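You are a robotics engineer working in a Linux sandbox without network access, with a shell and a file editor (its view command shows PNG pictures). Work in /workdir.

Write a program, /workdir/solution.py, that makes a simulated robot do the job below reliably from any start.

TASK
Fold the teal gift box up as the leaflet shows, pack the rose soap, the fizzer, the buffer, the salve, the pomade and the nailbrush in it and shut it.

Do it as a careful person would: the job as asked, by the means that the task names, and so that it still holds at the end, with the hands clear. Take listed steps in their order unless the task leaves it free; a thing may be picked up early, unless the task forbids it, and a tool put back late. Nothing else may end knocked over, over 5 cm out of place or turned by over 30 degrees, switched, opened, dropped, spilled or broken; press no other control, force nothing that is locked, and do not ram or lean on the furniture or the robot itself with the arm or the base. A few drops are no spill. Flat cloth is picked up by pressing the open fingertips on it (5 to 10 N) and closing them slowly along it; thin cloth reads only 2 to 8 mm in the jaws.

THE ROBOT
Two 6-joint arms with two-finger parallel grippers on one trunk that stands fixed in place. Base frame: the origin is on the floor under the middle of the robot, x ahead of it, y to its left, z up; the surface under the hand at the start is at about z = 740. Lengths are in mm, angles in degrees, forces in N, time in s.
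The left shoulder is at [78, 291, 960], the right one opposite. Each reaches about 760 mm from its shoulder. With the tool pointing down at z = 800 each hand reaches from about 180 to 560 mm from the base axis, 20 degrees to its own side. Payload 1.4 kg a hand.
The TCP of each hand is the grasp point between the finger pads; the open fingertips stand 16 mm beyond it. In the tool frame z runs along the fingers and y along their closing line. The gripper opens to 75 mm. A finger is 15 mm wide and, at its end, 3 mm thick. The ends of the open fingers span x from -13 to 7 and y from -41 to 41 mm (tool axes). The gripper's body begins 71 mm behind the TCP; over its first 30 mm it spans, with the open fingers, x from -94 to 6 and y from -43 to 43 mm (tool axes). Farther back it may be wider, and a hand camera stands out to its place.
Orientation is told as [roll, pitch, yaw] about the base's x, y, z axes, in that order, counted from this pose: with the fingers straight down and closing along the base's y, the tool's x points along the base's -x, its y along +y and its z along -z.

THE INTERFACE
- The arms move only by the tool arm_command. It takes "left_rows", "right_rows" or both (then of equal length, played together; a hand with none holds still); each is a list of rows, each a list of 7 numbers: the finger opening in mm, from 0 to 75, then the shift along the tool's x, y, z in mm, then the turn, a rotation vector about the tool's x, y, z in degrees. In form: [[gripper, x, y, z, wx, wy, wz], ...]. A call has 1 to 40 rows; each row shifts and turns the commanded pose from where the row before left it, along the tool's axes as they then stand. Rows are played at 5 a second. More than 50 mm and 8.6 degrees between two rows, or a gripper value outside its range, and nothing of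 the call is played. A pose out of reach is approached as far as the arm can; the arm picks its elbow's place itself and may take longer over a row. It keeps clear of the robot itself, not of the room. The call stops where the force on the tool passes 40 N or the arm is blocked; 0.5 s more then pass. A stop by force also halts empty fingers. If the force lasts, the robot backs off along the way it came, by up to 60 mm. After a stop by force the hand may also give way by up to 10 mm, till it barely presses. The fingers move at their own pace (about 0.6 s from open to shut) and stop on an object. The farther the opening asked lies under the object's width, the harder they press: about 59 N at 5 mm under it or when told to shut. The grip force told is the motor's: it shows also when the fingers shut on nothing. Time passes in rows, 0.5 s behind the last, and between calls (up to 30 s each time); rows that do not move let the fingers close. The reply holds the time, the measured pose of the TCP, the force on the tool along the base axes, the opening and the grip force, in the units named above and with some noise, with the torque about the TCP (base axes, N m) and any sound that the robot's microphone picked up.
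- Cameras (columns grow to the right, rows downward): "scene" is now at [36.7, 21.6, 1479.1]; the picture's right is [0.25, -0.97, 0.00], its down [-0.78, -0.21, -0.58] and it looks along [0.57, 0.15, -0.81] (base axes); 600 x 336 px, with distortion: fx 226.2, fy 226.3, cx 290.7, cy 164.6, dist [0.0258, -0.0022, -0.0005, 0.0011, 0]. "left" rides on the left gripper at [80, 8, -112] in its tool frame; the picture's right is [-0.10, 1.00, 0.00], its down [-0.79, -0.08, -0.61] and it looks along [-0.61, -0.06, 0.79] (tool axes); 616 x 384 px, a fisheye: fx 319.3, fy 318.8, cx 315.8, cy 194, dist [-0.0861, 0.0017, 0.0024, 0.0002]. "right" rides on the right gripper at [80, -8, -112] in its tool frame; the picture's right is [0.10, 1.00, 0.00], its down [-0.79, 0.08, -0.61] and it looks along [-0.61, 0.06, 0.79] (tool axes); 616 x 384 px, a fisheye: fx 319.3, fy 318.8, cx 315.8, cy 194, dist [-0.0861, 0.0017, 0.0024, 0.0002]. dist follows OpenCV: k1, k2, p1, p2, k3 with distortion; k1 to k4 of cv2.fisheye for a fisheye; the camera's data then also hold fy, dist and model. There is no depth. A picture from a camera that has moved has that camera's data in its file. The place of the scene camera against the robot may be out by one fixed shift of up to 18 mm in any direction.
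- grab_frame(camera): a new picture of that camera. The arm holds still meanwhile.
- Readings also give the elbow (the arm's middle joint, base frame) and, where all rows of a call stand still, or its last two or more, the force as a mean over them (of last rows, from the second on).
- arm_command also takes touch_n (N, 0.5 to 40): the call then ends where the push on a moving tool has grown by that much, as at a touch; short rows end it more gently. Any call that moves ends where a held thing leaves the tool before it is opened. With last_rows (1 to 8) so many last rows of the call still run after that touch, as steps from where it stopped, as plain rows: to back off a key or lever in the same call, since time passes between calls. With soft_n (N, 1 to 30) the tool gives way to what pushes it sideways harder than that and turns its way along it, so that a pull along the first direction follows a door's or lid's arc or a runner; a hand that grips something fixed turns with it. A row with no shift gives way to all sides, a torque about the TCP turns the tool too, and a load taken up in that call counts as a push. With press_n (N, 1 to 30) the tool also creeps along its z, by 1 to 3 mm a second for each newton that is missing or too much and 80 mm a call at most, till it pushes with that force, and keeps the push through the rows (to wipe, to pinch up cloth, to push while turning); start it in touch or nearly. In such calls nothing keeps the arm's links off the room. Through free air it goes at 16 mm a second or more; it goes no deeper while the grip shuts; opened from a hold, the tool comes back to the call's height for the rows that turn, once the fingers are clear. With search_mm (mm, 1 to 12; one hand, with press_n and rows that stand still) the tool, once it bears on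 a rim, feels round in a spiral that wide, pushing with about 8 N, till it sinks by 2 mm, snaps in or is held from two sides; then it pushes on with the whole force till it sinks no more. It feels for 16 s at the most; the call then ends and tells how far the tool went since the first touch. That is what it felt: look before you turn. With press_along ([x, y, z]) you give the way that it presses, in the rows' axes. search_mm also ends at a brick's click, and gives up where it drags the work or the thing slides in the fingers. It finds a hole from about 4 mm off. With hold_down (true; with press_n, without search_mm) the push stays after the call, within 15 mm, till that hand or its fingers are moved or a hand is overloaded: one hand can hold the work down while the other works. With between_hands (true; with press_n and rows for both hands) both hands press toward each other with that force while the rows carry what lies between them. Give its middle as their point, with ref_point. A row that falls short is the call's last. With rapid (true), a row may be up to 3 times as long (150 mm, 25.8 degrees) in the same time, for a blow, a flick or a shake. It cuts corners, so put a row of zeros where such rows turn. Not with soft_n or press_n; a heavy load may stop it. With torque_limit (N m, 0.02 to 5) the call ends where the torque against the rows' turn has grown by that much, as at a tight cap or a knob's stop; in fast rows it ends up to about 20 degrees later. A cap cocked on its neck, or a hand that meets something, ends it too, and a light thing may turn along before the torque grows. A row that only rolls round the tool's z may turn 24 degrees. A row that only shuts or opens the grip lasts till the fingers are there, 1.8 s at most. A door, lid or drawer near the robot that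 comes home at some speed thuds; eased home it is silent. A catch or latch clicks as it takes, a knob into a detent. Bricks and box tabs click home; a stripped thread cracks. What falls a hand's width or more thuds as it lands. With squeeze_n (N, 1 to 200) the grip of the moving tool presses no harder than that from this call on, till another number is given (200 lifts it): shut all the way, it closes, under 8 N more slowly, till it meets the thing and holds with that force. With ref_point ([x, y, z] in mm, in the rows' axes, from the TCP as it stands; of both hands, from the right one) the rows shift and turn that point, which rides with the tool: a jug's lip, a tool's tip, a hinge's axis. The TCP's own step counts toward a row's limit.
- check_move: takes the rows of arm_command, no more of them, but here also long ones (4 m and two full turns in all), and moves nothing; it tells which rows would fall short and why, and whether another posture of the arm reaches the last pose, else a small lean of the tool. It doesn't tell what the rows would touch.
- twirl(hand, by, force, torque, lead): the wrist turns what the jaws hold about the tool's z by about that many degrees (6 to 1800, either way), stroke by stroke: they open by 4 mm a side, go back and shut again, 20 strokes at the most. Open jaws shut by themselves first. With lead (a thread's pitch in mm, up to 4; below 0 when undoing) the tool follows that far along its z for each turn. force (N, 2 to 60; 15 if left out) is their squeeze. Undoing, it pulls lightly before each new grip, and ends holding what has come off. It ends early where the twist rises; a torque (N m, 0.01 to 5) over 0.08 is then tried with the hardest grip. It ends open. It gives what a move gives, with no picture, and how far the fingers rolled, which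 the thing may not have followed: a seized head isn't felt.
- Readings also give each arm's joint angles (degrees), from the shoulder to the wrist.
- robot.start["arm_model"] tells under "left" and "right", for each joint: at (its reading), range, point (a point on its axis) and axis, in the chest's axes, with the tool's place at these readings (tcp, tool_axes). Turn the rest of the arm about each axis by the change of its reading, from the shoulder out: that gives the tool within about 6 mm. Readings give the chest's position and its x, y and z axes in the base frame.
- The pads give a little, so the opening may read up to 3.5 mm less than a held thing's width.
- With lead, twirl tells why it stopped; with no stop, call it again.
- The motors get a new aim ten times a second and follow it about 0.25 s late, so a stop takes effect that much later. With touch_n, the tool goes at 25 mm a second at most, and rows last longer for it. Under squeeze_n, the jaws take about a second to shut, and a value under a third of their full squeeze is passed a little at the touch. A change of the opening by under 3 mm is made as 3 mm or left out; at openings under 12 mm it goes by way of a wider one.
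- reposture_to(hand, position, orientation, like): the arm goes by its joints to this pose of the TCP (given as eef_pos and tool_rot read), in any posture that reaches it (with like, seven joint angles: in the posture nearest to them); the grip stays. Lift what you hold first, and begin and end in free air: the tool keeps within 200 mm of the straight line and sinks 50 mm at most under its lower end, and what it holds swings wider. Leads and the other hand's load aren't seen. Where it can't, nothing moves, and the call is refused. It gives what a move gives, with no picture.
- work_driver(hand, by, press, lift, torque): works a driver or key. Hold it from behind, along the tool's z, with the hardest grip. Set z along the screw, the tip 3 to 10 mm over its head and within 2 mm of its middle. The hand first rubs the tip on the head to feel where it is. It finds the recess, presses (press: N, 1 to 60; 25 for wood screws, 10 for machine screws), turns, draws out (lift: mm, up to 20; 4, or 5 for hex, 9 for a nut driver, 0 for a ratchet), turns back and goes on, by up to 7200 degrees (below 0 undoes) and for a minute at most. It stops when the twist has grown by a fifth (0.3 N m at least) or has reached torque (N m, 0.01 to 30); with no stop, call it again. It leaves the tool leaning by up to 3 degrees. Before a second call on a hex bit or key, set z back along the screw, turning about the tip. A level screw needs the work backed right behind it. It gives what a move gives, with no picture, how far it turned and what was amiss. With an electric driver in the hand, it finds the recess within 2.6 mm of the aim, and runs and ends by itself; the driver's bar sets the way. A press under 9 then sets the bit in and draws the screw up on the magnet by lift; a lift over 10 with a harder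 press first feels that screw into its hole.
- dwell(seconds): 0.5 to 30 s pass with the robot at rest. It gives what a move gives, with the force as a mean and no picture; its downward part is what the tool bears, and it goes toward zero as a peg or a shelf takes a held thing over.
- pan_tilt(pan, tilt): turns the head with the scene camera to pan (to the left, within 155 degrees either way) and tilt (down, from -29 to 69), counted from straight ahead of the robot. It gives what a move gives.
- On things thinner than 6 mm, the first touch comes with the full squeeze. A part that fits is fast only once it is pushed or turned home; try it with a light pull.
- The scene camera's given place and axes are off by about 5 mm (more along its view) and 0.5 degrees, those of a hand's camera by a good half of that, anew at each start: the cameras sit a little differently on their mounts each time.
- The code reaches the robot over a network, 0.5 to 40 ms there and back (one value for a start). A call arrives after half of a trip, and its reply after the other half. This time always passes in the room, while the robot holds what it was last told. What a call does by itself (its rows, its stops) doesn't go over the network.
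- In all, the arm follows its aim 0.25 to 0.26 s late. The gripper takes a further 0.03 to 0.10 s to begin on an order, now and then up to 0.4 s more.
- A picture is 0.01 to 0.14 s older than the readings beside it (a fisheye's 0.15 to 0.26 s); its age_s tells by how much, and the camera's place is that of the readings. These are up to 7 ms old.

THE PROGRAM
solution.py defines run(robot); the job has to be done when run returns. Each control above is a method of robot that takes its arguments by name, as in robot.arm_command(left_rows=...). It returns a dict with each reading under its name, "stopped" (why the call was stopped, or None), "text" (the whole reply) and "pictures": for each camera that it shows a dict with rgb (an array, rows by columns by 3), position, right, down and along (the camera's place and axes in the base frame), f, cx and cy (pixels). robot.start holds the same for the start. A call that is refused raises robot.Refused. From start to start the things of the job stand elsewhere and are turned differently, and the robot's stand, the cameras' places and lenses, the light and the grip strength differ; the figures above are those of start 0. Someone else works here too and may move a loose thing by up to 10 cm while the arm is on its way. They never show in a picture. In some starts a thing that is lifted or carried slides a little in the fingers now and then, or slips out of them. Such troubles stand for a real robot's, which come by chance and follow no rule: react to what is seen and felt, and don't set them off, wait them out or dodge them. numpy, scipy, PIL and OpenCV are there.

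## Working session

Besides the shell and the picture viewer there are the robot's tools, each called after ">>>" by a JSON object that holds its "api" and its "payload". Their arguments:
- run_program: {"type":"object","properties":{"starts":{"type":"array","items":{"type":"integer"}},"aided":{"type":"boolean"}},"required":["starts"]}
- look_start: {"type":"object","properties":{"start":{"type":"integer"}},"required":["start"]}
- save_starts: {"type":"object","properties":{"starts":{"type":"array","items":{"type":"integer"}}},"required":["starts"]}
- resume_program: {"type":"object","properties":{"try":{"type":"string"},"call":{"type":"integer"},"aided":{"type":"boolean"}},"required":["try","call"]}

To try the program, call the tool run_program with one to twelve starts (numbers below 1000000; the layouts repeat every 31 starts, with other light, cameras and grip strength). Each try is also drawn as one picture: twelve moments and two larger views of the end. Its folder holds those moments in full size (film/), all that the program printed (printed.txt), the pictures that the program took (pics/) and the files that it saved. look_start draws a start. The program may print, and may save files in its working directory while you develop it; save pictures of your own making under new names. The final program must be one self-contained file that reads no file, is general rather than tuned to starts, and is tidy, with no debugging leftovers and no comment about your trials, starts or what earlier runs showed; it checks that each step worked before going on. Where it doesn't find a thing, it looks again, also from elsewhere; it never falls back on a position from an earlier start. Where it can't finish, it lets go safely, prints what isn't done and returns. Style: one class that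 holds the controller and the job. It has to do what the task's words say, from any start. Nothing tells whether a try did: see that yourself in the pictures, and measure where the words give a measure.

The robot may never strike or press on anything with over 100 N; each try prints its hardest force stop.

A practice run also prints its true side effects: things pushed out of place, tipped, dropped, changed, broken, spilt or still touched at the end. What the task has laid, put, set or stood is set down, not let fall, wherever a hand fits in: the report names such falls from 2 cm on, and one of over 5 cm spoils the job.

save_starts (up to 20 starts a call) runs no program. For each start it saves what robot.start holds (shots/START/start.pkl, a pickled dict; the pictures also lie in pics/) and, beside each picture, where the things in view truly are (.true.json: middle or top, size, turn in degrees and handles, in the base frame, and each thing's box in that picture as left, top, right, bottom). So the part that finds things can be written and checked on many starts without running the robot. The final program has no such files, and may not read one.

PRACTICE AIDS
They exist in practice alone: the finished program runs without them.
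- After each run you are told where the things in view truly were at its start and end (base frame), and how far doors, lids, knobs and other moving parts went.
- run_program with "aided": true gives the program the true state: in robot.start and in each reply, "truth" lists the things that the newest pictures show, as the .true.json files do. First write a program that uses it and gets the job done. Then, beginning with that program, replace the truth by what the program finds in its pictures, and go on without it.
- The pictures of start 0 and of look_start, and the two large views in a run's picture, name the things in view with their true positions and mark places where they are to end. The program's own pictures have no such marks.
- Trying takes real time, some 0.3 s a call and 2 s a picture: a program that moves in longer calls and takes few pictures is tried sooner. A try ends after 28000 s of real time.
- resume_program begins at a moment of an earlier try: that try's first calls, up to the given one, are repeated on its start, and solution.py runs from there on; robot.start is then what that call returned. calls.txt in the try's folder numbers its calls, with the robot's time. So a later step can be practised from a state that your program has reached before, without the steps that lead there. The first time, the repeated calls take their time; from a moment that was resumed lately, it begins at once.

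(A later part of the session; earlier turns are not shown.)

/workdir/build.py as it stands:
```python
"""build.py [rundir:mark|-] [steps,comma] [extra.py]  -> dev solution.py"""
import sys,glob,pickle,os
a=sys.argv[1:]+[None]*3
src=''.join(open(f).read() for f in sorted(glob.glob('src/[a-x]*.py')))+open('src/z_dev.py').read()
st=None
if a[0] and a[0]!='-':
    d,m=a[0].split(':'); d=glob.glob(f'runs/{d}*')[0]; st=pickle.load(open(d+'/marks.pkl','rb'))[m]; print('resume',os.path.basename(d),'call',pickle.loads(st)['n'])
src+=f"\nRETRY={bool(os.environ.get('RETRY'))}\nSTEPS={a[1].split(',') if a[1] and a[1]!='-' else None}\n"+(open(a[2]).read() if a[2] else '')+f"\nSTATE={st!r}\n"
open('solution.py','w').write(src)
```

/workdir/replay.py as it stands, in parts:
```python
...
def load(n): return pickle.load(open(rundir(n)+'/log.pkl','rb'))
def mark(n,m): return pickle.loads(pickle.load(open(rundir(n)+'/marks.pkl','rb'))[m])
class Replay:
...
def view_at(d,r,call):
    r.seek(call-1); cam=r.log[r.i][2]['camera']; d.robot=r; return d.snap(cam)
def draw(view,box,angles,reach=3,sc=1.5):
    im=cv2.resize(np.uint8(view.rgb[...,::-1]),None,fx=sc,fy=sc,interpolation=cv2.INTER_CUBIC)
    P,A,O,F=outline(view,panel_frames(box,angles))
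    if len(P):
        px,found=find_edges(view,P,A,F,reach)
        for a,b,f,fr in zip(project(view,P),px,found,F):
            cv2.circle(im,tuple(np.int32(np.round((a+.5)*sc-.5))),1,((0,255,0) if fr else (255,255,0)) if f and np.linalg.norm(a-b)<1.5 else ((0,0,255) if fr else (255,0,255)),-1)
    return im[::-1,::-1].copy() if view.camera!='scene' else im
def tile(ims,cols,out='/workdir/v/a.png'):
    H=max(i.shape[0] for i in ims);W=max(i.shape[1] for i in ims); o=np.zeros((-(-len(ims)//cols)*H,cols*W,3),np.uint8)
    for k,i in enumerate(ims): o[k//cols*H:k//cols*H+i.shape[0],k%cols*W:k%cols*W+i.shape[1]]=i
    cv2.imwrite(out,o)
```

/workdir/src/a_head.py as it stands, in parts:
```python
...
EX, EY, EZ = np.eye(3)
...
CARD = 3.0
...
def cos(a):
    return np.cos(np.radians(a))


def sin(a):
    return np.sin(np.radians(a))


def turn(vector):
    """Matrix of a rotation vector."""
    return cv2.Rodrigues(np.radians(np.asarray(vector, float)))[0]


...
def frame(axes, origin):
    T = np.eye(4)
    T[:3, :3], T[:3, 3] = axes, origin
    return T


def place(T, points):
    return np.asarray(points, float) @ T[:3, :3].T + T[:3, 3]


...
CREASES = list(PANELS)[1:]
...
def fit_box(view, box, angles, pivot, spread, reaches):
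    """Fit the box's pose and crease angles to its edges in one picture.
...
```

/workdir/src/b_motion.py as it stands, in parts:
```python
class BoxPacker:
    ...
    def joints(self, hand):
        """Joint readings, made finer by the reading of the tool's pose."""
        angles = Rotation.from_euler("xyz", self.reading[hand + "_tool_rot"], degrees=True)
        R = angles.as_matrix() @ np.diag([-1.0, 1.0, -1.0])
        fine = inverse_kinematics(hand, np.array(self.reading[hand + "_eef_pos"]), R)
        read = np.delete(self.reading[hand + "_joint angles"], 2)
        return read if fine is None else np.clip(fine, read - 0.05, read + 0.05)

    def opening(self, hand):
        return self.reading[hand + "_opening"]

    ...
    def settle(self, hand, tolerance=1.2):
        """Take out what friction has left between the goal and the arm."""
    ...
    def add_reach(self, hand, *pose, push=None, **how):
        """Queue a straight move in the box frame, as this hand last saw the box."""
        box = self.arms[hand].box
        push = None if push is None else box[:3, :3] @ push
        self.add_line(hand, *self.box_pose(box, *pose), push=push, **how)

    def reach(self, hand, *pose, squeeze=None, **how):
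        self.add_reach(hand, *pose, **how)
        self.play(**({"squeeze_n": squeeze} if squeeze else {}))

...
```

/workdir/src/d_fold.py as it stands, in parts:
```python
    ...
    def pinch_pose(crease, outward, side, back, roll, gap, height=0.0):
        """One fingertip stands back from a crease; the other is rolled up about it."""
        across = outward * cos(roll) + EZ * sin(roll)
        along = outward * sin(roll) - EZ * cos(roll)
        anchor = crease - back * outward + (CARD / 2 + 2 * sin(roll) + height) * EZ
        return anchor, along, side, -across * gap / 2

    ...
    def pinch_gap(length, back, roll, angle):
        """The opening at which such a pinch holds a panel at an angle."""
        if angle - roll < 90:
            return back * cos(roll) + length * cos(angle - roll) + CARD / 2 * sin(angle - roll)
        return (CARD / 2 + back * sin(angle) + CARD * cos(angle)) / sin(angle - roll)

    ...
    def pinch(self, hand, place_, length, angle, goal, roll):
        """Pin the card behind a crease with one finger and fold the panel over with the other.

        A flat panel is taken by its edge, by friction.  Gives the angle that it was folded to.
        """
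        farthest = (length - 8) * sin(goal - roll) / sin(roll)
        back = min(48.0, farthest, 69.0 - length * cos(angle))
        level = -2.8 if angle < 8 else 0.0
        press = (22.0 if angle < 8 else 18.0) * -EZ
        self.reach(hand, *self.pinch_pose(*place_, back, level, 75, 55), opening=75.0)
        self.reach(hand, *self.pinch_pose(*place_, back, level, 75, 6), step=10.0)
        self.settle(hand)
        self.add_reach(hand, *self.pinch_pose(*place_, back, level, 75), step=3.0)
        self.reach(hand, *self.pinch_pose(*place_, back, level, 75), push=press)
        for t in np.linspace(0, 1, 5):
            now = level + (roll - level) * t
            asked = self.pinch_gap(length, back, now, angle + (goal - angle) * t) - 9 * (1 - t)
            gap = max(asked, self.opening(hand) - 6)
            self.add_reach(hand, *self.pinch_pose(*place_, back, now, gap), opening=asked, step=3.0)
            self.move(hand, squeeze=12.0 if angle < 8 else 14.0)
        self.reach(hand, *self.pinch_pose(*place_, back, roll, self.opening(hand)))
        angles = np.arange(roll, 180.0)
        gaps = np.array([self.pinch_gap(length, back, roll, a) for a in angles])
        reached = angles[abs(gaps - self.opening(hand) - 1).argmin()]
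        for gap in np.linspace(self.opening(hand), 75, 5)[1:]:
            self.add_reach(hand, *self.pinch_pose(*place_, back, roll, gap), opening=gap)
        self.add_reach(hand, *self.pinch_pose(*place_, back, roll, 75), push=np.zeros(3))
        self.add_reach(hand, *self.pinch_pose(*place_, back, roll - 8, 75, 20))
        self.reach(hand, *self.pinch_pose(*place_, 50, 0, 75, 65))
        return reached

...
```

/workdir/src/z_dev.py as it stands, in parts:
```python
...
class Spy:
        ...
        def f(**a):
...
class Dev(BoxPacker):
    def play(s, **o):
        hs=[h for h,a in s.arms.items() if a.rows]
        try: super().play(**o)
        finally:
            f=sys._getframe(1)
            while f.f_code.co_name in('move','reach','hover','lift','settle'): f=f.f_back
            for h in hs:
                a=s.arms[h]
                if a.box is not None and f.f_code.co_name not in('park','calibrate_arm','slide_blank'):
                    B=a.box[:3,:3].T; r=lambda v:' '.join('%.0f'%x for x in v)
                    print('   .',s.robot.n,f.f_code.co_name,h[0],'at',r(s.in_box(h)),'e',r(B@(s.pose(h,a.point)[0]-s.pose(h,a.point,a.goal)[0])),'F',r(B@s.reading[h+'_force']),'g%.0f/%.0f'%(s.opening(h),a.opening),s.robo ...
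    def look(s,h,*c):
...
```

>>> {"api": "resume_program", "payload": {"try": "021_start31", "call": 87, "aided": true}}

```text
start 31: the program ran to its end; ended at 401 s after 127 calls; force stops 0; side effects: gift is still touched; picture: runs/022_start31/film.png
truly, at the start (base frame, mm): teal gift box middle [359.0, 27.0, 741.0], turned -3.0 degrees; rose soap middle [613.0, -288.0, 750.0], turned -164.0 degrees; teal gift box inside top [359.0, 28.0, 743.0], turned -3.0 degrees; fizzer middle [375.0, -283.0, 750.0], turned 110.0 degrees; buffer middle [538.0, 491.0, 750.0], turned -153.0 degrees; salve middle [450.0, -396.0, 749.0], turned -7.0 degrees; pomade middle [365.0, 473.0, 749.0], turned -169.0 degrees; nailbrush middle [549.0, 362.0, 750.0], turned -120.0 degrees; teal gift box lid flap middle [375.0, 330.0, 741.0], turned to 0.0 degrees (shut 90.0, open 0.0); teal gift box left lid wing middle [260.0, 243.0, 741.0], turned to 0.0 degrees (shut 90.0, open 0.0); teal gift box lid middle [370.0, 234.0, 741.0], turned to 0.0 degrees (shut 90.0, open 0.0); teal gift box inner wall middle [351.0, -135.0, 741.0], turned to -0.0 degrees (shut 90.0, open 0.0); teal gift box wall top middle [352.0, -107.0, 741.0], turned to -0.0 degrees (shut 90.0, open 0.0); teal gift box left back ear middle [244.0, 139.0, 741.0], turned to 0.0 degrees (shut 90.0, open 0.0); teal gift box right lid wing middle [481.0, 231.0, 741.0], turned to 0.0 degrees (shut 90.0, open 0.0); teal gift box front wall middle [354.0, -79.0, 741.0], turned to -0.0 degrees (shut 90.0, open 0.0)
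truly, at the end (base frame, mm): teal gift box middle [354.0, -92.0, 741.0], turned -7.0 degrees; rose soap middle [613.0, -288.0, 750.0], turned -164.0 degrees; teal gift box inside top [354.0, -90.0, 743.0], turned -7.0 degrees; fizzer middle [378.0, -337.0, 750.0], turned 90.0 degrees; buffer middle [538.0, 491.0, 750.0], turned -153.0 degrees; salve middle [450.0, -396.0, 749.0], turned -7.0 degrees; pomade middle [365.0, 473.0, 749.0], turned -169.0 degrees; nailbrush middle [549.0, 362.0, 750.0], turned -120.0 degrees; teal gift box right side middle [473.0, -107.0, 747.0], turned to 13.5 degrees (shut 90.0, open 0.0); teal gift box right front ear middle [460.0, -213.0, 747.0], turned to 0.0 degrees (shut 90.0, open 0.0); teal gift box right back ear middle [486.0, -2.0, 747.0], turned to 0.0 degrees (shut 90.0, open 0.0); teal gift box front wall middle [340.0, -197.0, 742.0], turned to 0.0 degrees (shut 90.0, open 0.0); teal gift box back wall middle [367.0, 14.0, 742.0], turned to 0.0 degrees (shut 90.0, open 0.0); teal gift box wall top middle [337.0, -225.0, 742.0], turned to -0.0 degrees (shut 90.0, open 0.0); teal gift box inner wall middle [334.0, -252.0, 742.0], turned to -0.0 degrees (shut 90.0, open 0.0); teal gift box right lid wing middle [490.0, 103.0, 742.0], turned to 0.1 degrees (shut 90.0, open 0.0)
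truly, parts that move: teal gift box lid flap turns from 90 (shut) to 0 (open) degrees: 0 at the start, 0 to 0.1 on the way, 0.1 at the end; teal gift box left lid wing turns from 90 (shut) to 0 (open) degrees: 0 at the start, 0 to 0.1 on the way, 0.1 at the end; teal gift box lid turns from 90 (shut) to 0 (open) degrees: 0 at the start, 0 to 0 on the way, 0 at the end; teal gift box inner wall turns from 90 (shut) to 0 (open) degrees: -0 at the start, -0 to -0 on the way, -0 at the end; teal gift box wall top turns from 90 (shut) to 0 (open) degrees: -0 at the start, -0 to -0 on the way, -0 at the end; teal gift box left back ear turns from 90 (shut) to 0 (open) degrees: 0 at the start, 0 to 0 on the way, 0 at the end; teal gift box right lid wing turns from 90 (shut) to 0 (open) degrees: 0 at the start, 0 to 0.1 on the way, 0.1 at the end; teal gift box front wall turns from 90 (shut) to 0 (open) degrees: -0 at the start, -0 to 0.1 on the way, 0 at the end
 -0 F 2 0 1 g75/75 
   . 178 pinch r at 75 -1 7 e -1 -1 -2 F -5 -2 1 g75/75 
   . 179 pinch r at 76 -1 8 e 1 -1 -1 F 6 3 -1 g75/75 
   . 180 pinch r at 74 -0 7 e -1 -0 -2 F 4 1 -1 g75/75 
   . 181 pinch r at 71 -3 3 e -4 -3 0 F 2 0 19 g75/75 
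   . 182 pinch r at 73 -3 3 e -2 -2 0 F 3 -0 17 g69/60 
   . 183 pinch r at 76 -3 4 e 1 -3 0 F -0 -2 17 g62/56 box=386,-97,y-4,t0 far wall=30
   . 184 pinch r at 81 -4 2 e 5 -4 -2 F -1 -3 18 g46/45 box=382,-96,y-4,t0 far wall=13
   . 185 pinch r at 80 -4 0 e 5 -4 -4 F 1 -1 10 g28/29 
   . 186 pinch r at 74 -5 -3 e -1 -4 -7 F 3 -1 9 g10/11 box=378,-95,y-5,t0
   . 187 pinch r at 78 -4 3 e 3 -4 -2 F 3 -1 10 g10/11 
   . 188 pinch r at 46 -1 67 e -1 -1 -1 F -6 -2 0 g75/75 box=376,-95,y-5,t0
 look 190 r q0.95 [ 378.1 -101.9  739.7] yaw-5.3 tilt [-0.1 -0.1] far wall~12(13) 
   . 191 pinch r at 73 -0 57 e -2 -0 -1 F -7 -2 0 g75/75 
   . 192 pinch r at 73 -1 9 e -2 -1 -0 F 0 -0 2 g75/75 
   . 193 pinch r at 75 0 7 e -0 1 -2 F -8 -4 1 g75/75 
   . 194 pinch r at 76 -0 6 e 1 -0 -3 F 6 3 -2 g75/75 
   . 195 pinch r at 71 -2 6 e -4 -2 -3 F 0 0 -1 g75/75 
   . 196 pinch r at 74 -3 3 e -1 -3 0 F -1 0 20 g75/75 
   . 197 pinch r at 74 -2 3 e -1 -2 0 F 4 1 16 g67/60 
   . 198 pinch r at 80 -2 3 e 4 -2 -0 F -1 -2 17 g56/56 far wall=29
   . 199 pinch r at 85 -4 3 e 10 -4 -1 F 0 -2 15 g46/45 box=370,-94,y-6,t0 far wall=13
   . 200 pinch r at 79 -4 0 e 4 -3 -4 F 2 -2 11 g28/29 box=366,-94,y-6,t0 far wall=11
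   . 201 pinch r at 75 -4 -2 e -0 -4 -7 F 4 -1 9 g10/11 box=364,-93,y-6,t0
   . 202 pinch r at 79 -4 2 e 3 -4 -2 F 4 -1 10 g10/11 
   . 203 pinch r at 46 -1 67 e -0 -1 -1 F -6 -2 0 g75/75 box=359,-92,y-6,t0
 look 205 r q0.95 [360.9 -99.5 739.7] yaw-6.9 tilt [-0.2 -0.2] far wall~10(11) 
   . 206 pinch r at 76 -0 57 e -0 0 -1 F -8 -3 1 g75/75 
   . 207 pinch r at 75 -0 8 e -0 -0 -1 F -0 0 1 g75/75 
   . 208 pinch r at 75 -0 7 e -0 -0 -2 F 4 2 -1 g75/75 
   . 209 pinch r at 75 -1 8 e -1 -1 -1 F -0 -1 -1 g75/75 
   . 210 pinch r at 76 1 8 e 0 1 -1 F 0 -0 0 g75/75 
   . 211 pinch r at 73 -2 3 e -2 -2 0 F -2 -1 20 g75/75 
   . 212 pinch r at 74 -1 3 e -1 -1 0 F 1 1 16 g68/60 
   . 213 pinch r at 77 -1 4 e 1 -1 0 F -1 -2 21 g63/56 far wall=30
   . 214 add_line r at 81 -2 2 e 4 -2 -2 F -2 -1 18 g45/45 box=354,-92,y-7,t0 far wall=14
FAILED 214 RuntimeError('the right hand cannot reach') [('fold_side_walls', 914), ('fold', 898), ('pinch', 874), ('add_reach', 567), ('add_line', 489)]
last {'box': array([354., -92.,  -7.,   0.]), 'far wall': 14}
```

```bash
cd /workdir && head -52 runs/022_start31/printed.txt | cut -c1-170; sed -n '/def run/,$p' runs/015_start31/solution.py | head -60; cat runs/015_start31/printed.txt | cut -c1-200 | head -40
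```

```text
== bring_blank from call 87 t=180
 look 91 r q0.93 [360.3  20.4 739.6] yaw-3.1 tilt [ 0. -0.] box=359,27,y-3,t0
 look 94 l q0.99 [358.5  18.8 740.5] yaw-3.4 tilt [-0.2  0.1] 
 found 104 [ 394.6 -141.2  740. ] yaw0.3 box=395,-134,y0,t0
 look 108 r q0.93 [ 394.9 -140.6  740.3] yaw0.4 tilt [ 0.  -0.1] 
 look 111 l q0.94 [ 394.4 -142.   740.3] yaw0.2 tilt [0.1 0.1] 
 found 121 [ 399.4 -104.6  740. ] yaw-1.6 box=399,-99,y-1,t0
== fold_side_walls from call 121 t=260
   . 122 fold r at 84 -0 68 e 0 -0 -0 F -5 -3 0 g75/75 
 look 124 r q0.95 [ 400.6 -104.1  739.2] yaw-1.6 tilt [-0. -0.] far wall~-0(0) 
   . 125 pinch r at 75 -1 57 e -2 -1 -1 F -8 -3 0 g75/75 
   . 126 pinch r at 77 -1 8 e 0 -1 -1 F -2 -1 1 g75/75 
   . 127 pinch r at 76 -1 7 e -1 -1 -2 F 3 2 1 g75/75 
   . 128 pinch r at 75 -1 7 e -1 -1 -2 F -2 -2 -1 g75/75 
   . 129 pinch r at 76 0 8 e -1 0 -1 F 3 0 -2 g75/75 
   . 130 pinch r at 77 -0 3 e 1 -0 -0 F 2 -0 24 g75/75 
   . 131 pinch r at 78 -1 3 e 2 -1 0 F 4 1 19 g65/60 box=401,-98,y-1,t0
   . 132 pinch r at 80 -1 3 e 4 -1 0 F 1 -1 21 g57/58 far wall=2
   . 133 pinch r at 79 -1 3 e 3 -1 -0 F -2 -3 24 g47/47 
   . 134 pinch r at 77 -1 -0 e 0 -1 -4 F -4 -3 19 g29/30 box=403,-98,y-1,t0
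   . 135 pinch r at 76 -2 -4 e -0 -1 -8 F 3 -1 13 g10/10 
   . 136 pinch r at 80 -1 2 e 4 -1 -2 F 5 -2 12 g10/10 
   . 137 pinch r at 44 -1 68 e -2 -1 -0 F -8 -2 0 g75/75 box=401,-98,y-2,t0
 look 139 r q0.97 [ 402.8 -105.5  739.4] yaw-2.0 tilt [ 0. -0.] far wall~2(2) 
   . 140 pinch r at 75 -1 57 e -2 -1 -1 F -9 -3 1 g75/75 
   . 141 pinch r at 76 -0 9 e -0 -0 -0 F -0 -1 2 g75/75 
   . 142 pinch r at 76 -4 4 e -0 -4 1 F -1 -0 24 g74/75 
   . 143 pinch r at 78 -2 3 e 2 -2 0 F 3 2 19 g64/60 
   . 144 pinch r at 80 -3 3 e 4 -3 -0 F -3 -3 22 g56/57 
   . 145 pinch r at 79 -3 3 e 3 -3 -1 F -2 -3 22 g46/46 
   . 146 pinch r at 77 -3 -0 e 1 -3 -4 F -3 -3 19 g29/29 box=404,-98,y-1,t0
   . 147 pinch r at 77 -3 -3 e 0 -3 -8 F 3 -0 12 g9/10 
   . 148 pinch r at 80 -3 2 e 4 -3 -3 F 4 -0 12 g9/10 
   . 149 pinch r at 45 -2 68 e -2 -2 0 F -9 -4 -0 g75/75 box=402,-98,y-2,t0
 look 151 r q0.93 [ 403.7 -105.5  739.3] yaw-2.3 tilt [ 0.1 -0.1] far wall~3(2) 
   . 152 pinch r at 74 -1 57 e -2 -1 -1 F -11 -4 -1 g75/75 
   . 153 pinch r at 76 -1 10 e -0 -1 1 F 5 1 0 g75/75 
   . 154 pinch r at 75 -4 4 e -2 -4 1 F -1 -1 24 g74/75 
   . 155 pinch r at 78 -3 3 e 1 -3 0 F 5 1 20 g64/60 
   . 156 pinch r at 81 -3 4 e 5 -3 0 F 1 -3 22 g61/57 far wall=19
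   . 157 pinch r at 82 -3 3 e 6 -3 -0 F -3 -2 22 g52/46 box=400,-98,y-2,t0 far wall=12
   . 158 pinch r at 78 -4 -2 e 2 -4 -6 F -2 -2 18 g31/29 box=402,-98,y-2,t0
   . 159 pinch r at 79 -4 -3 e 3 -4 -7 F 6 -0 10 g12/10 
   . 160 pinch r at 82 -4 2 e 5 -4 -2 F 7 -1 11 g12/10 
   . 161 pinch r at 46 -1 68 e -1 -1 -0 F -8 -3 -0 g75/75 box=397,-97,y-3,t0
 look 163 r q0.95 [ 399.3 -104.7  739.3] yaw-3.0 tilt [ 0.  -0.1] far wall~12(12) 
   . 164 pinch r at 73 -2 57 e -2 -2 -1 F -7 -2 0 g75/75 
   . 165 pinch r at 75 -1 9 e -1 -0 0 F -1 0 1 g75/75 
   . 166 pinch r at 73 -3 3 e -3 -3 -0 F -3 -0 19 g75/75 
   . 167 pinch r at 73 -1 3 e -2 -1 0 F 3 1 15 g68/60 
   . 168 pinch r at 77 -1 4 e 2 -1 0 F 0 -2 19 g61/56 far wall=30
   . 169 pinch r at 81 -2 2 e 6 -2 -2 F -1 -1 17 g46/45 box=393,-97,y-3,t0 far wall=13
def run(robot):
    c=C(robot,CAL); c.setbox((359.3,26.8),-3.0); Rb=c.Rb
    h='right'
    c.move('left',(300,300,950))
    c.move(h,c.W(0,50,50),rpy(0,-20,40),g=75); c.move(h,c.W(0,50,8),step=8); c.settle(h); c.move(h,c.W(0,50,3),step=3); c.move(h,push=(0,0,-8),say='on')
    for i in (1,2,3,4):
        c.move(h,c.W(10*i,50-50*i,3),rpy(0,-20,40+3*i),step=8,say='drag')
    c.move(h,c.aim(h)[0]+[0,0,60],push=(0,0,0),say='up'); c.snap(h)
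    b=[t for t in c.L.get('truth',[]) if t['name']=='teal gift box']
    c.setbox(b[0]['centre'],b[0]['yaw']) if b else c.setbox((400,-175),9)
    Rb=c.Rb
    c.move('left',c.W(40,200,60),Rb@rpy(0,-45,-70),g=75)
    h='right'; Y=-40; G=58
    R=Rb@rot(EY,4)@rpy(0,0,-88)
    sg=np.sign((Rb.T@R)[0,1]); pt=np.array([0,-sg*G/2,16.])
    def tell(w): print(' ',w,c.tobox(c.pose(h,pt)[0]).round(1),round(to_rpy(Rb.T@c.pose(h)[1])[0],1),(Rb.T@c.L[h+'_force']).round(),c.L[h+'_opening'],c.L[h+'_finger_force'],c.state())
    c.move(h,c.W(94,Y,50),R,g=G,pt=pt)
    c.move(h,c.W(94,Y,10),step=8,pt=pt); c.settle(h); c.wait(.5); c.snap(h); tell('above')
    c.at[h]=pt
    c.move(h,c.W(94,Y,3),step=3,pt=pt); c.move(h,push=(0,0,-24)); tell('pressed'); c.snap('left'); c.snap(h)
    c.play(right=c.rows(h,g=0)+c.rows(h)+c.rows(h),opt=dict(squeeze_n=12)); tell('squeezed'); c.snap(h)
    pt=np.array([0,-sg*24.5,16.]); c.at[h]=pt
    for a in (0,4,8,14,20,30,40,50,60):
        c.move(h,c.W(96.5,Y,3),Rb@rot(EY,4-a)@rpy(0,0,-88),push=Rb@rot(EY,-a*.3)@[-6,0,-24],pt=pt,ang=3); tell('roll%d'%a)
    c.snap('left'); c.snap(h)
    c.move(h,g=75);tell('open'); c.move(h,push=(0,0,0)); c.move(h,c.W(100,Y,70),pt=pt); tell('off')
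    for i in range(2): c.wait(15); tell('wait')
    c.snap(h); c.save()
13 on r tip [ 0.1 50.3  4.2] err [0.1 0.4 1.2] F [-2.8 -3.5 10.8] box=359,27,741 y-3 t0
15 drag r tip [10.9 24.9  6.4] err [ 1.  24.9  3.4] F [0.4 5.3 2.5] box=368,10,741 y-3 t0
17 drag r tip [ 24.3 -28.6   5.9] err [ 4.4 21.4  2.9] F [2.  4.9 3.3] box=379,-33,741 y-3 t0
19 drag r tip [ 36.5 -80.7   6.2] err [ 6.5 19.3  3.2] F [2.7 6.4 3. ] box=389,-75,742 y-3 t0
21 drag r tip [  45.9 -130.2    6. ] err [ 5.9 19.8  3. ] F [0.4 3.9 4.9] box=397,-109,741 y-3 t0
22 up r tip [  40.9 -149.1   62.8] err [ 0.9  0.9 -0.2] F [-1.4  0.6 -3.4] box=396,-111,741 y-3 t0
  above [ 96.1 -40.1   7.8] -3.6 [ 2.  1. -2.] 58.0 0.1 
  pressed [ 94.1 -42.2   2. ] -4.1 [-0.  0. 24.] 57.5 0.0 
  squeezed [ 95.3 -42.4   1.1] -3.9 [ 1.  0. 24.] 45.0 7.7 box=399,-111,742 y-3 t0
  roll0 [ 96.  -40.    0.8] -3.7 [ 3. -0. 23.] 44.7 22.9 right side=1
  roll4 [ 95.4 -40.2   0.5] -0.1 [ 4. -1. 24.] 45.0 12.5 right side=4
  roll8 [ 94.7 -40.2   0.3] 3.9 [ 4. -2. 24.] 45.0 12.3 right side=8
  roll14 [ 94.  -40.2  -0. ] 9.7 [ 3. -2. 24.] 45.0 12.3 right side=14
  roll20 [ 93.1 -40.4  -0.7] 16.1 [-2. -3. 27.] 44.7 12.0 right side=20
  roll30 [ 92.4 -40.5  -2.5] 26.4 [-3. -4. 28.] 44.7 12.4 right side=31
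  roll40 [ 93.1 -40.1  -0.7] 37.9 [-7. -3. 26.] 44.7 12.2 right side=42
  roll50 [ 97.7 -38.5  -0.7] 49.9 [-4. -4. 20.] 44.7 11.3 box=404,-110,742 y-3 t0 right side=54
  roll60 [ 96.7 -38.8  -1.1] 59.8 [ 2.  0. 13.] 44.7 10.3 box=404,-110,741 y-3 t0 right side=64
  open [102.6 -38.3  10.3] 61.9 [-0. -1. 16.] 73.3 0.0 box=404,-110,742 y-3 t0 right side=28
  off [100.2 -40.9  69.2] 55.9 [-0.  0. -3.] 74.6 0.2 box=401,-110,742 y-4 t0
  wait [ 99.7 -41.1  68.6] 55.7 [ 0.  0. -2.] 74.6 0.1 
  wait [ 99.7 -41.1  68.6] 55.7 [-1.  1. -3.] 74.6 0.0 
```

```bash
cd /workdir && cat > /tmp/t.py <<'E'
exec(open('/workdir/replay.py').read())
st,log=load('022')
for n,k,a,o in log:
    if n in (130,131,132,133,154,155,156,157,166,167,168,169,170,197,198,199):
        print(n,[round(r[0],1) for r in a['right_rows']],a.get('squeeze_n'),o['time'],o['right_opening'],o['right_finger_force'],o['right_tool_rot'],o['right_moment'])
E
python3 /tmp/t.py; sed -n '/def run/,$p' runs/017_start31/solution.py | head -40; cat runs/017_start31/printed.txt | cut -c1-200 | head -30; cat runs/016_start31/printed.txt | cut -c1-200 | head -30
```

```text
130 [75.0, 75.0, 75.0, 75.0, 75.0, 75.0, 75.0, 75.0] None 274.6 74.6 0.1 [-5.5, -1.6, -89.0] [0.09, 0.06, 0.01]
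131 [60.0, 60.0, 60.0] 12.0 275.8 65.3 9.1 [-5.5, -1.4, -89.3] [0.07, 0.54, 0.02]
132 [57.6, 57.6, 57.6, 57.6, 57.6] 12.0 277.8 57.2 0.1 [8.4, -1.3, -89.3] [0.06, 0.51, -0.02]
133 [46.9, 46.9, 46.9, 46.9, 46.9] 12.0 279.3 47.1 0.0 [21.8, -1.7, -89.2] [-0.02, 0.39, 0.04]
154 [75.0, 75.0, 75.0, 75.0, 75.0, 75.0, 75.0, 75.0] None 314.0 74.4 0.0 [-6.1, -1.7, -89.2] [0.1, -1.0, -0.13]
155 [59.9, 59.9, 59.9] 12.0 315.3 64.0 9.9 [-5.5, -1.6, -89.4] [0.03, 0.51, 0.08]
156 [56.9, 56.9, 56.9, 56.9, 56.9] 12.0 317.3 60.6 9.1 [8.4, -1.5, -89.7] [0.11, 0.65, 0.14]
157 [46.0, 46.0, 46.0, 46.0, 46.0] 12.0 318.8 52.5 0.1 [23.0, -2.0, -90.2] [-0.01, 0.42, 0.02]
166 [75.0, 75.0, 75.0, 75.0, 75.0, 75.0, 75.0] None 333.6 74.9 0.0 [-3.5, -1.4, -90.0] [0.04, 0.57, 0.01]
167 [60.3, 60.3] 14.0 334.5 68.4 9.2 [-3.3, -1.2, -90.0] [-0.02, 0.4, 0.04]
168 [55.8, 55.8, 55.8, 55.8, 55.8] 14.0 336.0 60.8 5.5 [10.0, -1.5, -90.3] [0.07, 0.56, 0.03]
169 [44.6, 44.6, 44.6, 44.6, 44.6] 14.0 337.5 45.5 0.0 [24.2, -2.0, -90.8] [0.04, 0.28, -0.02]
170 [28.6, 28.6, 28.6, 28.6, 28.6] 14.0 339.1 28.1 0.0 [37.2, -2.0, -91.3] [-0.02, -0.04, -0.01]
197 [60.3, 60.3] 14.0 376.4 67.3 9.3 [-3.0, -1.9, -92.5] [0.1, 0.46, 0.0]
198 [55.7, 55.7, 55.7, 55.7, 55.7] 14.0 377.9 56.4 5.5 [10.7, -1.7, -93.0] [0.11, 0.47, 0.1]
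199 [44.6, 44.6, 44.6, 44.6, 44.6] 14.0 379.5 45.5 0.0 [24.8, -2.2, -93.5] [-0.03, 0.23, 0.08]
def run(robot):
    c=C(robot,CAL); c.setbox((406,-107),-3.2); Rb=c.Rb
    h='right'; Y=-20
    RR=lambda t:Rb@rot(EY,-t)@rpy(0,0,-90)
    pt=TIP
    def tell(w): print(' ',w,c.tobox(c.pose(h,pt)[0]).round(1),(Rb.T@c.L[h+'_force']).round(),c.state())
    c.move(h,c.W(80,Y,90),RR(20)); c.move(h,c.W(130,Y,80),RR(10),g=0)
    c.move('left',c.W(-55,65,60),Rb@rpy(0,-40,-55),g=0)
    c.move('left',c.W(-55,65,8),step=8); c.settle('left'); c.move('left',c.W(-55,65,3),step=2); c.move('left',push=(0,0,-15)); c.tell('left','pressed')
    def arc(a,r,t): a=np.radians(a); return c.W(96.5+r*np.cos(a)+t*np.sin(a),Y,1.5+r*np.sin(a)-t*np.cos(a))
    c.move(h,arc(55,36,5),step=8)
    cur=55
    for top,w in ((125,1),(125,20),(140,1),(155,1),(170,1),(180,1)):
        c.play(right=sum([c.rows(h,arc(a,36,4),step=6) for a in range(cur,top+1,5)],[])); tell('arc%d'%top)
        c.move(h,push=Rb@rot(EY,-top)@[0,0,4]); c.wait(w); tell('  push')
        c.play(right=sum([c.rows(h,arc(a,36,4),step=6,push=(0,0,0)) for a in range(top,cur-1,-5)],[])); tell('  back')
    c.snap(h); c.wait(20); tell('wait'); c.save()
204 pressed l tip [-51.1  63.6   4.2] err [ 4.  -1.6  1.3] F [-3.9  4.  20.7] box=408,-109,741 y-3 t0 right side=67
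  arc125 [ 98.4 -17.4  49.1] [6. 0. 1.] box=409,-110,741 y-3 t0 right side=95
    push [ 90.1 -16.7  45.2] [ 4. -0.  2.] right side=105
    back [123.2 -16.4  39.5] [-5. -1.  0.] right side=56
  arc125 [ 84.3 -17.5  41.7] [3. 1. 0.] box=410,-111,741 y-3 t0
    push [ 70.2 -18.6  34.3] [-0. -1.  1.] box=412,-112,741 y-3 t0
    back [125.4 -18.3  38.9] [-9. -3.  1.] 
  arc140 [ 76.8 -17.8  37. ] [ 7.  2. -1.] box=412,-113,741 y-3 t0
    push [ 63.6 -19.1  29. ] [1. 0. 1.] 
    back [125.1 -17.6  38.6] [-6. -1.  1.] box=413,-113,741 y-3 t0
  arc155 [ 70.6 -17.2  30.8] [ 2.  0. -0.] 
    push [ 62.5 -19.2  25.3] [-0. -1.  2.] 
    back [125.7 -17.   39.7] [-9. -3.  1.] 
  arc170 [ 67.7 -17.7  22.2] [2. 1. 1.] box=413,-114,741 y-3 t0
    push [ 56.3 -22.1   6.8] [ 0. -1.  0.] 
    back [125.  -16.7  39.3] [-5. -2.  1.] box=414,-114,741 y-3 t0
  arc180 [ 65.4 -18.7  14.1] [-1. -2.  2.] 
    push [ 59.7 -22.8   3.2] [-1. -0.  2.] 
    back [125.3 -17.4  38.4] [-5. -1.  1.] 
  wait [125.4 -17.4  38.8] [-5. -1.  0.] 
  above [93.  -0.2 10.5] -0.0 [2. 1. 1.] 0.06 59.8 box=401,-110,742 y-4 t0 right side=28
  pressed [92.7 -1.6  1.6] -0.1 [-0. -1. 13.] 0.29 59.8 box=401,-110,741 y-4 t0
  squeezed [88.5 -1.9  1.8] -1.1 [ 3. -0. 15.] 0.33 46.3 box=402,-110,741 y-4 t0
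  roll0 [93.7  0.2  1.9] -0.5 [ 5.  2. 12.] 0.23 46.3 right side=29
  roll20 [92.7 -0.6  2.4] 19.1 [ 2.  0. 12.] 0.33 41.3 box=401,-110,741 y-4 t0 right side=49
  roll40 [91.7 -0.9  2.2] 39.6 [-2. -0. 11.] 0.34 40.3 right side=70
  roll55 [94.3  1.6  2.7] 55.9 [ 1. -0.  9.] 0.09 36.4 box=406,-109,741 y-3 t0 right side=89
  open [98.7  1.2 10.1] 56.2 [-1.  0.  2.] 0.13 58.0 box=408,-107,741 y-4 t0 right side=48
  off [90.8 -1.  27.2] 55.7 [ 2.  1. -4.] -0.05 58.0 box=408,-107,742 y-4 t0
  ready [85.4 -0.8 12. ] -0.6 [ 5.  2. -2.] 0.0 51.2 box=407,-107,741 y-4 t0
  pressed [91.8 -1.1  2.2] 0.0 [4. 2. 8.] 0.18 51.2 
  squeezed [105.1  -1.5   3.1] 1.5 [-1. -2.  6.] 0.03 25.2 box=402,-107,741 y-5 t0 right side=64
  roll0 [101.8  -1.8   2.9] 0.8 [4. 0. 5.] 0.07 12.0 box=402,-108,741 y-5 t0 right side=77
  open [97.4  0.9 13.5] 0.5 [1. 2. 0.] 0.03 49.9 box=396,-106,742 y-5 t0 right side=48
  ready [90.8  1.9 14.8] 0.4 [-2. -1.  1.] 0.05 49.9 
  pressed [94.1  1.7  4.2] 0.3 [-2. -1.  8.] 0.14 49.9 box=396,-106,741 y-5 t0 right side=40
  squeezed [104.4  -0.5   2.9] 1.2 [2. 1. 3.] -0.02 25.0 box=398,-107,741 y-5 t0 right side=61
  roll20 [95.7 -0.8  4. ] 19.2 [2. 2. 7.] 0.18 2.6 box=403,-108,741 y-5 t0 right side=108
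  open [96.9  1.5 16.1] 20.8 [-2. -1.  0.] -0.05 49.9 box=400,-107,742 y-5 t0 right side=54
  ready [91.2  2.3 16.1] 0.3 [-6. -3.  0.] -0.02 49.9 
  pressed [95.1 -0.3  2.6] 0.7 [4. 2. 6.] 0.09 49.9 box=400,-107,741 y-5 t0
  squeezed [109.3  -0.5   3.5] 2.3 [5. 2. 3.] -0.02 26.8 box=402,-108,741 y-5 t0 right side=60
  roll35 [97.8 -0.6  5. ] 35.1 [3. 1. 6.] 0.78 3.1 box=406,-109,741 y-4 t0 right side=122
  open [96.1  1.3 10.2] 35.3 [-1.  1. -2.] -0.09 49.9 box=404,-108,742 y-4 t0 right side=62
  ready [93.3  0.4 17.5] 0.4 [-6. -2. -1.] -0.03 49.9 
  pressed [96.  -1.2  2.1] 0.7 [-0.  0.  6.] 0.14 49.9 box=404,-108,741 y-4 t0
  squeezed [109.6  -0.6   3.7] 2.5 [8. 2. 4.] 0.06 25.5 box=405,-108,741 y-4 t0 right side=64
  roll50 [97.1  0.9  7.5] 50.0 [-2. -5. 14.] 1.45 9.1 box=405,-108,741 y-3 t0 right side=128
  open [97.1 -0.7 10.5] 50.6 [-1.  1. -1.] 0.0 49.4 box=406,-107,742 y-3 t0 right side=67
  wait [96.9 -0.6 10.4] 50.5 [-1.  0. -3.] -0.03 49.4 
```

```bash
cd /workdir && python3 - <<'E'
s=open('src/d_fold.py').read()
a=s.index("        farthest = (length - 8)"); b=s.index("        angles = np.arange(roll, 180.0)")
s=s[:a]+'''        farthest = (length - 12) * sin(goal - roll) / sin(roll)
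        back = min(48.0, farthest, 68.0 - length * cos(angle)) if angle > 8 else 4.0
        gap = min(75.0, back + length + 9)
        level = -np.degrees(CARD / (gap - 9)) - (1.5 if angle < 8 else -1.0)
        press = -24.0 * EZ
        self.reach(hand, *self.pinch_pose(*place_, back, level, gap, 55), opening=gap)
        self.reach(hand, *self.pinch_pose(*place_, back, level, gap, 7), step=10.0)
        self.settle(hand, 2.0)
        self.add_reach(hand, *self.pinch_pose(*place_, back, level, gap), step=3.0)
        self.reach(hand, *self.pinch_pose(*place_, back, level, gap), push=press)
        closing = 11.0
        for now in np.minimum(level + 7 * np.arange(14), roll):
            gap = self.opening(hand)
            asked = max(gap - closing - 9, self.pinch_gap(length, back, now, min(goal, now + 85) if now < roll else goal) - 4)
            pose = self.pinch_pose(*place_, back, now, max(gap - closing, asked) + 3)
            push = press - 8 * sin(now) * place_[1]
            self.reach(hand, *pose, opening=asked, push=push, step=3.0, squeeze=12.0)
            closing = np.clip(gap - self.opening(hand), 0, 8) if now > level else 2.0
            if now == roll and closing < 1:
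                break
'''+s[b:]
s=s.replace("self.opening(hand) - 1).argmin()","self.opening(hand) - 3).argmin()")
open('src/d_fold.py','w').write(s)
s=open('src/z_dev.py').read()
s=s.replace("'g%.0f/%.0f'%(s.opening(h),a.opening)","'g%.0f/%.0f f%.0f'%(s.opening(h),a.opening,s.reading[h+'_finger_force'])").replace("print('   .',s.robot.n,f.f_code.co_name,","print(' .',s.robot.n,f.f_code.co_name+('%.0f'%f.f_locals['now'] if 'now' in f.f_locals else ''),")
open('src/z_dev.py','w').write(s)
E
python3 build.py 022:fold_side_walls fold_side_walls,fold_wings
```

```text
resume 022_start31 call 121
```

>>> {"api": "resume_program", "payload": {"try": "022_start31", "call": 121, "aided": true}}

```text
start 31: the program ran to its end; ended at 336 s after 57 calls; force stops 0; side effects: none; picture: runs/023_start31/film.png
truly, at the start (base frame, mm): teal gift box middle [359.0, 27.0, 741.0], turned -3.0 degrees; rose soap middle [613.0, -288.0, 750.0], turned -164.0 degrees; teal gift box inside top [359.0, 28.0, 743.0], turned -3.0 degrees; fizzer middle [375.0, -283.0, 750.0], turned 110.0 degrees; buffer middle [538.0, 491.0, 750.0], turned -153.0 degrees; salve middle [450.0, -396.0, 749.0], turned -7.0 degrees; pomade middle [365.0, 473.0, 749.0], turned -169.0 degrees; nailbrush middle [549.0, 362.0, 750.0], turned -120.0 degrees; teal gift box lid flap middle [375.0, 330.0, 741.0], turned to 0.0 degrees (shut 90.0, open 0.0); teal gift box left lid wing middle [260.0, 243.0, 741.0], turned to 0.0 degrees (shut 90.0, open 0.0); teal gift box lid middle [370.0, 234.0, 741.0], turned to 0.0 degrees (shut 90.0, open 0.0); teal gift box inner wall middle [351.0, -135.0, 741.0], turned to -0.0 degrees (shut 90.0, open 0.0); teal gift box wall top middle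 [352.0, -107.0, 741.0], turned to -0.0 degrees (shut 90.0, open 0.0); teal gift box left back ear middle [244.0, 139.0, 741.0], turned to 0.0 degrees (shut 90.0, open 0.0); teal gift box right lid wing middle [481.0, 231.0, 741.0], turned to 0.0 degrees (shut 90.0, open 0.0); teal gift box front wall middle [354.0, -79.0, 741.0], turned to -0.0 degrees (shut 90.0, open 0.0)
truly, at the end (base frame, mm): teal gift box middle [387.0, -88.0, 742.0], turned -3.0 degrees; rose soap middle [613.0, -288.0, 750.0], turned -164.0 degrees; teal gift box inside top [387.0, -87.0, 743.0], turned -3.0 degrees; fizzer middle [378.0, -337.0, 750.0], turned 90.0 degrees; buffer middle [538.0, 491.0, 750.0], turned -153.0 degrees; salve middle [450.0, -396.0, 749.0], turned -7.0 degrees; pomade middle [365.0, 473.0, 749.0], turned -169.0 degrees; nailbrush middle [549.0, 362.0, 750.0], turned -120.0 degrees; teal gift box right side middle [508.0, -94.0, 742.0], turned to 0.0 degrees (shut 90.0, open 0.0); teal gift box right front ear middle [503.0, -202.0, 742.0], turned to 0.2 degrees (shut 90.0, open 0.0); teal gift box right back ear middle [514.0, 11.0, 742.0], turned to 0.2 degrees (shut 90.0, open 0.0); teal gift box front wall middle [382.0, -194.0, 742.0], turned to 0.0 degrees (shut 90.0, open 0.0); teal gift box back wall middle [393.0, 18.0, 742.0], turned to -0.0 degrees (shut 90.0, open 0.0); teal gift box wall top middle [381.0, -222.0, 742.0], turned to 0.0 degrees (shut 90.0, open 0.0); teal gift box inner wall middle [379.0, -250.0, 742.0], turned to 0.0 degrees (shut 90.0, open 0.0); teal gift box left side middle [266.0, -82.0, 742.0], turned to 0.0 degrees (shut 90.0, open 0.0)
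truly, parts that move: teal gift box lid flap turns from 90 (shut) to 0 (open) degrees: 0 at the start, 0 to 0.1 on the way, 0.1 at the end; teal gift box left lid wing turns from 90 (shut) to 0 (open) degrees: 0 at the start, 0 to 0.1 on the way, 0.1 at the end; teal gift box lid turns from 90 (shut) to 0 (open) degrees: 0 at the start, 0 to 0 on the way, 0 at the end; teal gift box inner wall turns from 90 (shut) to 0 (open) degrees: -0 at the start, -0 to -0 on the way, 0 at the end; teal gift box wall top turns from 90 (shut) to 0 (open) degrees: -0 at the start, -0 to -0 on the way, 0 at the end; teal gift box left back ear turns from 90 (shut) to 0 (open) degrees: 0 at the start, 0 to 0 on the way, 0 at the end; teal gift box right lid wing turns from 90 (shut) to 0 (open) degrees: 0 at the start, 0 to 0.1 on the way, 0.1 at the end; teal gift box front wall turns from 90 (shut) to 0 (open) degrees: -0 at the start, -0 to -0 on the way, 0 at the end
h50 r at 90 -2 -3 e -2 -2 -7 F 6 -2 12 g0/0 f30 box=398,-95,y-2,t0
 . 140 pinch50 r at 91 -2 0 e -1 -2 -4 F 6 -2 15 g0/0 f31 
 . 141 pinch50 r at 45 -1 68 e -2 -1 0 F -6 -3 -0 g75/75 f0 
 look 143 r q0.94 [ 399. -102.  739.] yaw-2.5 tilt [ 0.  -0.1] far wall~0(0) 
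 . 144 pinch r at 91 -2 59 e -1 -2 1 F -5 -1 -1 g63/62 f0 
 . 145 pinch r at 92 -2 11 e -1 -2 1 F -6 -3 4 g63/62 f0 
 . 146 pinch r at 91 -2 11 e -2 -2 2 F -12 -4 3 g63/62 f0 
 . 147 pinch r at 91 -1 12 e -1 -1 2 F -7 -3 4 g63/62 f0 
 . 148 pinch r at 91 -1 12 e -1 -1 2 F -2 -1 1 g63/62 f0 
 . 149 pinch r at 90 -5 6 e -3 -5 3 F -2 -1 25 g62/62 f0 
 . 150 pinch-5 r at 98 -4 5 e 5 -4 2 F 1 1 22 g48/42 f4 
 . 151 pinch2 r at 96 -5 2 e 4 -5 -1 F 2 -2 22 g36/37 f0 
 . 152 pinch9 r at 96 -6 1 e 3 -6 -2 F -0 -3 24 g20/19 f0 
 . 153 pinch16 r at 95 -7 -0 e 2 -7 -4 F -2 -3 24 g4/6 f0 box=400,-94,y-2,t0
 . 154 pinch23 r at 97 -5 1 e 5 -5 -3 F -4 -5 26 g4/5 f0 
 . 155 pinch30 r at 97 -5 1 e 5 -5 -3 F -4 -6 24 g4/5 f0 
 . 156 pinch37 r at 97 -5 -0 e 4 -5 -4 F 0 -4 18 g4/5 f0 
 . 157 pinch44 r at 97 -4 -0 e 4 -4 -5 F 4 -3 17 g4/5 f0 
 . 158 pinch50 r at 89 -2 -2 e -3 -2 -6 F 6 -1 15 g0/0 f38 box=394,-91,y-3,t0
 . 159 pinch50 r at 91 -2 0 e -2 -2 -4 F 5 -2 15 g0/0 f38 
 . 160 pinch50 r at 44 -1 68 e -3 -1 -0 F -7 -2 0 g75/75 f0 box=392,-90,y-3,t0
 look 162 r q0.84 [394.5 -98.6 740. ] yaw-3.6 tilt [ 0.  -0.4] far wall~44(0) 
 . 163 pinch r at 61 -1 57 e -3 -1 -1 F -8 -3 -0 g75/75 f0 
 . 164 pinch r at 62 1 10 e -1 1 0 F 2 1 1 g75/75 f0 
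 . 165 pinch r at 61 -3 4 e -2 -3 1 F -9 -3 25 g74/75 f0 
 . 166 pinch-2 r at 68 -1 2 e 4 -1 -1 F 3 1 21 g63/54 f7 
 . 167 pinch5 r at 65 -1 2 e 1 -1 -1 F 1 -1 22 g52/52 f0 
 . 168 pinch12 r at 65 -2 1 e 1 -2 -3 F -2 -2 24 g36/35 f0 box=394,-91,y-3,t0
 . 169 pinch19 r at 66 -2 1 e 3 -2 -3 F -1 -4 24 g32/33 f0 
 . 170 pinch26 r at 67 -2 1 e 3 -2 -3 F -3 -4 24 g32/31 f0 
 . 171 pinch33 r at 65 -1 -0 e 2 -1 -4 F -0 -4 20 g28/29 f0 
 . 172 pinch40 r at 66 -2 -0 e 2 -2 -5 F 2 -3 19 g28/27 f0 
 . 173 pinch47 r at 65 -1 -2 e 1 -1 -6 F 6 -2 14 g23/24 f0 
 . 174 pinch50 r at 59 0 -3 e -4 0 -7 F 8 -0 12 g12/13 f0 box=389,-89,y-3,t0
 . 175 pinch50 r at 60 0 -1 e -4 0 -5 F 6 -1 15 g12/13 f0 
 . 176 pinch50 r at 44 -0 68 e -2 -0 -0 F -6 -3 -1 g75/75 f0 box=387,-88,y-3,t0
 look 178 r q0.94 [389.1 -96.2 739.2] yaw-3.3 tilt [ 0.  -0.2] far wall~-0(0) 
FAILED 178 RuntimeError('the far wall does not stay up') [('fold_side_walls', 918), ('fold', 910)]
last {'box': array([387., -88.,  -3.,   0.])}
```

```bash
cd /workdir && head -14 runs/023_start31/printed.txt | cut -c1-170; cat > /tmp/t.py <<'E'
exec(open('/workdir/replay.py').read())
r=Replay('023'); d=Dev(Spy(r,0)); d.__dict__.update(mark('023','fold_side_walls'))
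ims=[]
for c,o,y in ((124,(400.6,-104.1),-1.6),(162,(394.5,-98.6),-3.6)):
    v=view_at(d,r,c); spread = np.r_[8, 8, 2.5, .4, .4, 3, [0.1] * len(CREASES)]
    f=fit_box(v,frame(turn(y*EZ),[*o,740]),d.angles,d.pose('right')[0],spread,(25,12,6,3,3)); print(f.quality,f.box[:3,3],f.spread[:6],place(f.box,[140,0,0]),d.joints('right'))
    ims.append(draw(v,f.box,f.angles,sc=1.2))
tile(ims,2)
E
python3 /tmp/t.py
```

```text
== fold_side_walls from call 121 t=260
 . 122 fold r at 85 0 68 e 1 0 0 F -3 -2 -0 g75/75 f0 box=399,-98,y-1,t0
 look 124 r q0.94 [ 400.9 -104.1  739.1] yaw-1.6 tilt [ 0.  -0.1] far wall~-0(0) 
 . 125 pinch r at 92 -2 57 e -1 -2 -0 F -12 -3 -1 g62/62 f0 
 . 126 pinch r at 92 -2 12 e -0 -2 2 F 0 -0 4 g62/62 f0 
 . 127 pinch r at 92 -1 13 e -1 -1 3 F -1 -1 3 g62/62 f0 
 . 128 pinch r at 92 -1 12 e -1 -1 3 F 1 -1 2 g62/62 f0 
 . 129 pinch r at 92 -0 12 e -0 -0 2 F 3 -1 3 g62/62 f0 
 . 130 pinch r at 90 -4 6 e -3 -4 3 F -2 -3 27 g61/62 f0 
 . 131 pinch-5 r at 98 -3 4 e 6 -3 1 F 3 -1 23 g49/41 f0 
 . 132 pinch2 r at 97 -5 2 e 5 -5 -1 F 2 -0 23 g40/38 f0 
 . 133 pinch9 r at 95 -5 1 e 3 -5 -2 F 0 -3 23 g24/23 f0 box=401,-98,y-2,t0
 . 134 pinch16 r at 94 -6 -0 e 2 -5 -4 F -2 -3 24 g5/7 f0 box=403,-98,y-2,t0
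 . 135 pinch23 r at 98 -5 1 e 5 -5 -3 F -4 -5 25 g5/5 f0 
0.9338842975206612 [ 400.9 -104.1  739. ] [0.5 0.9 0.6 0.2 0.2 0.1] [ 540.8 -108.1  738.9] [ 20.   49.8  69.9  63.5  90.  109.2]
0.9512195121951219 [393.8 -97.8 739.3] [0.4 0.9 0.6 0.2 0.2 0.1] [ 533.6 -105.7  739.1] [ 20.1  49.   71.8  62.6  89.8 110. ]
```

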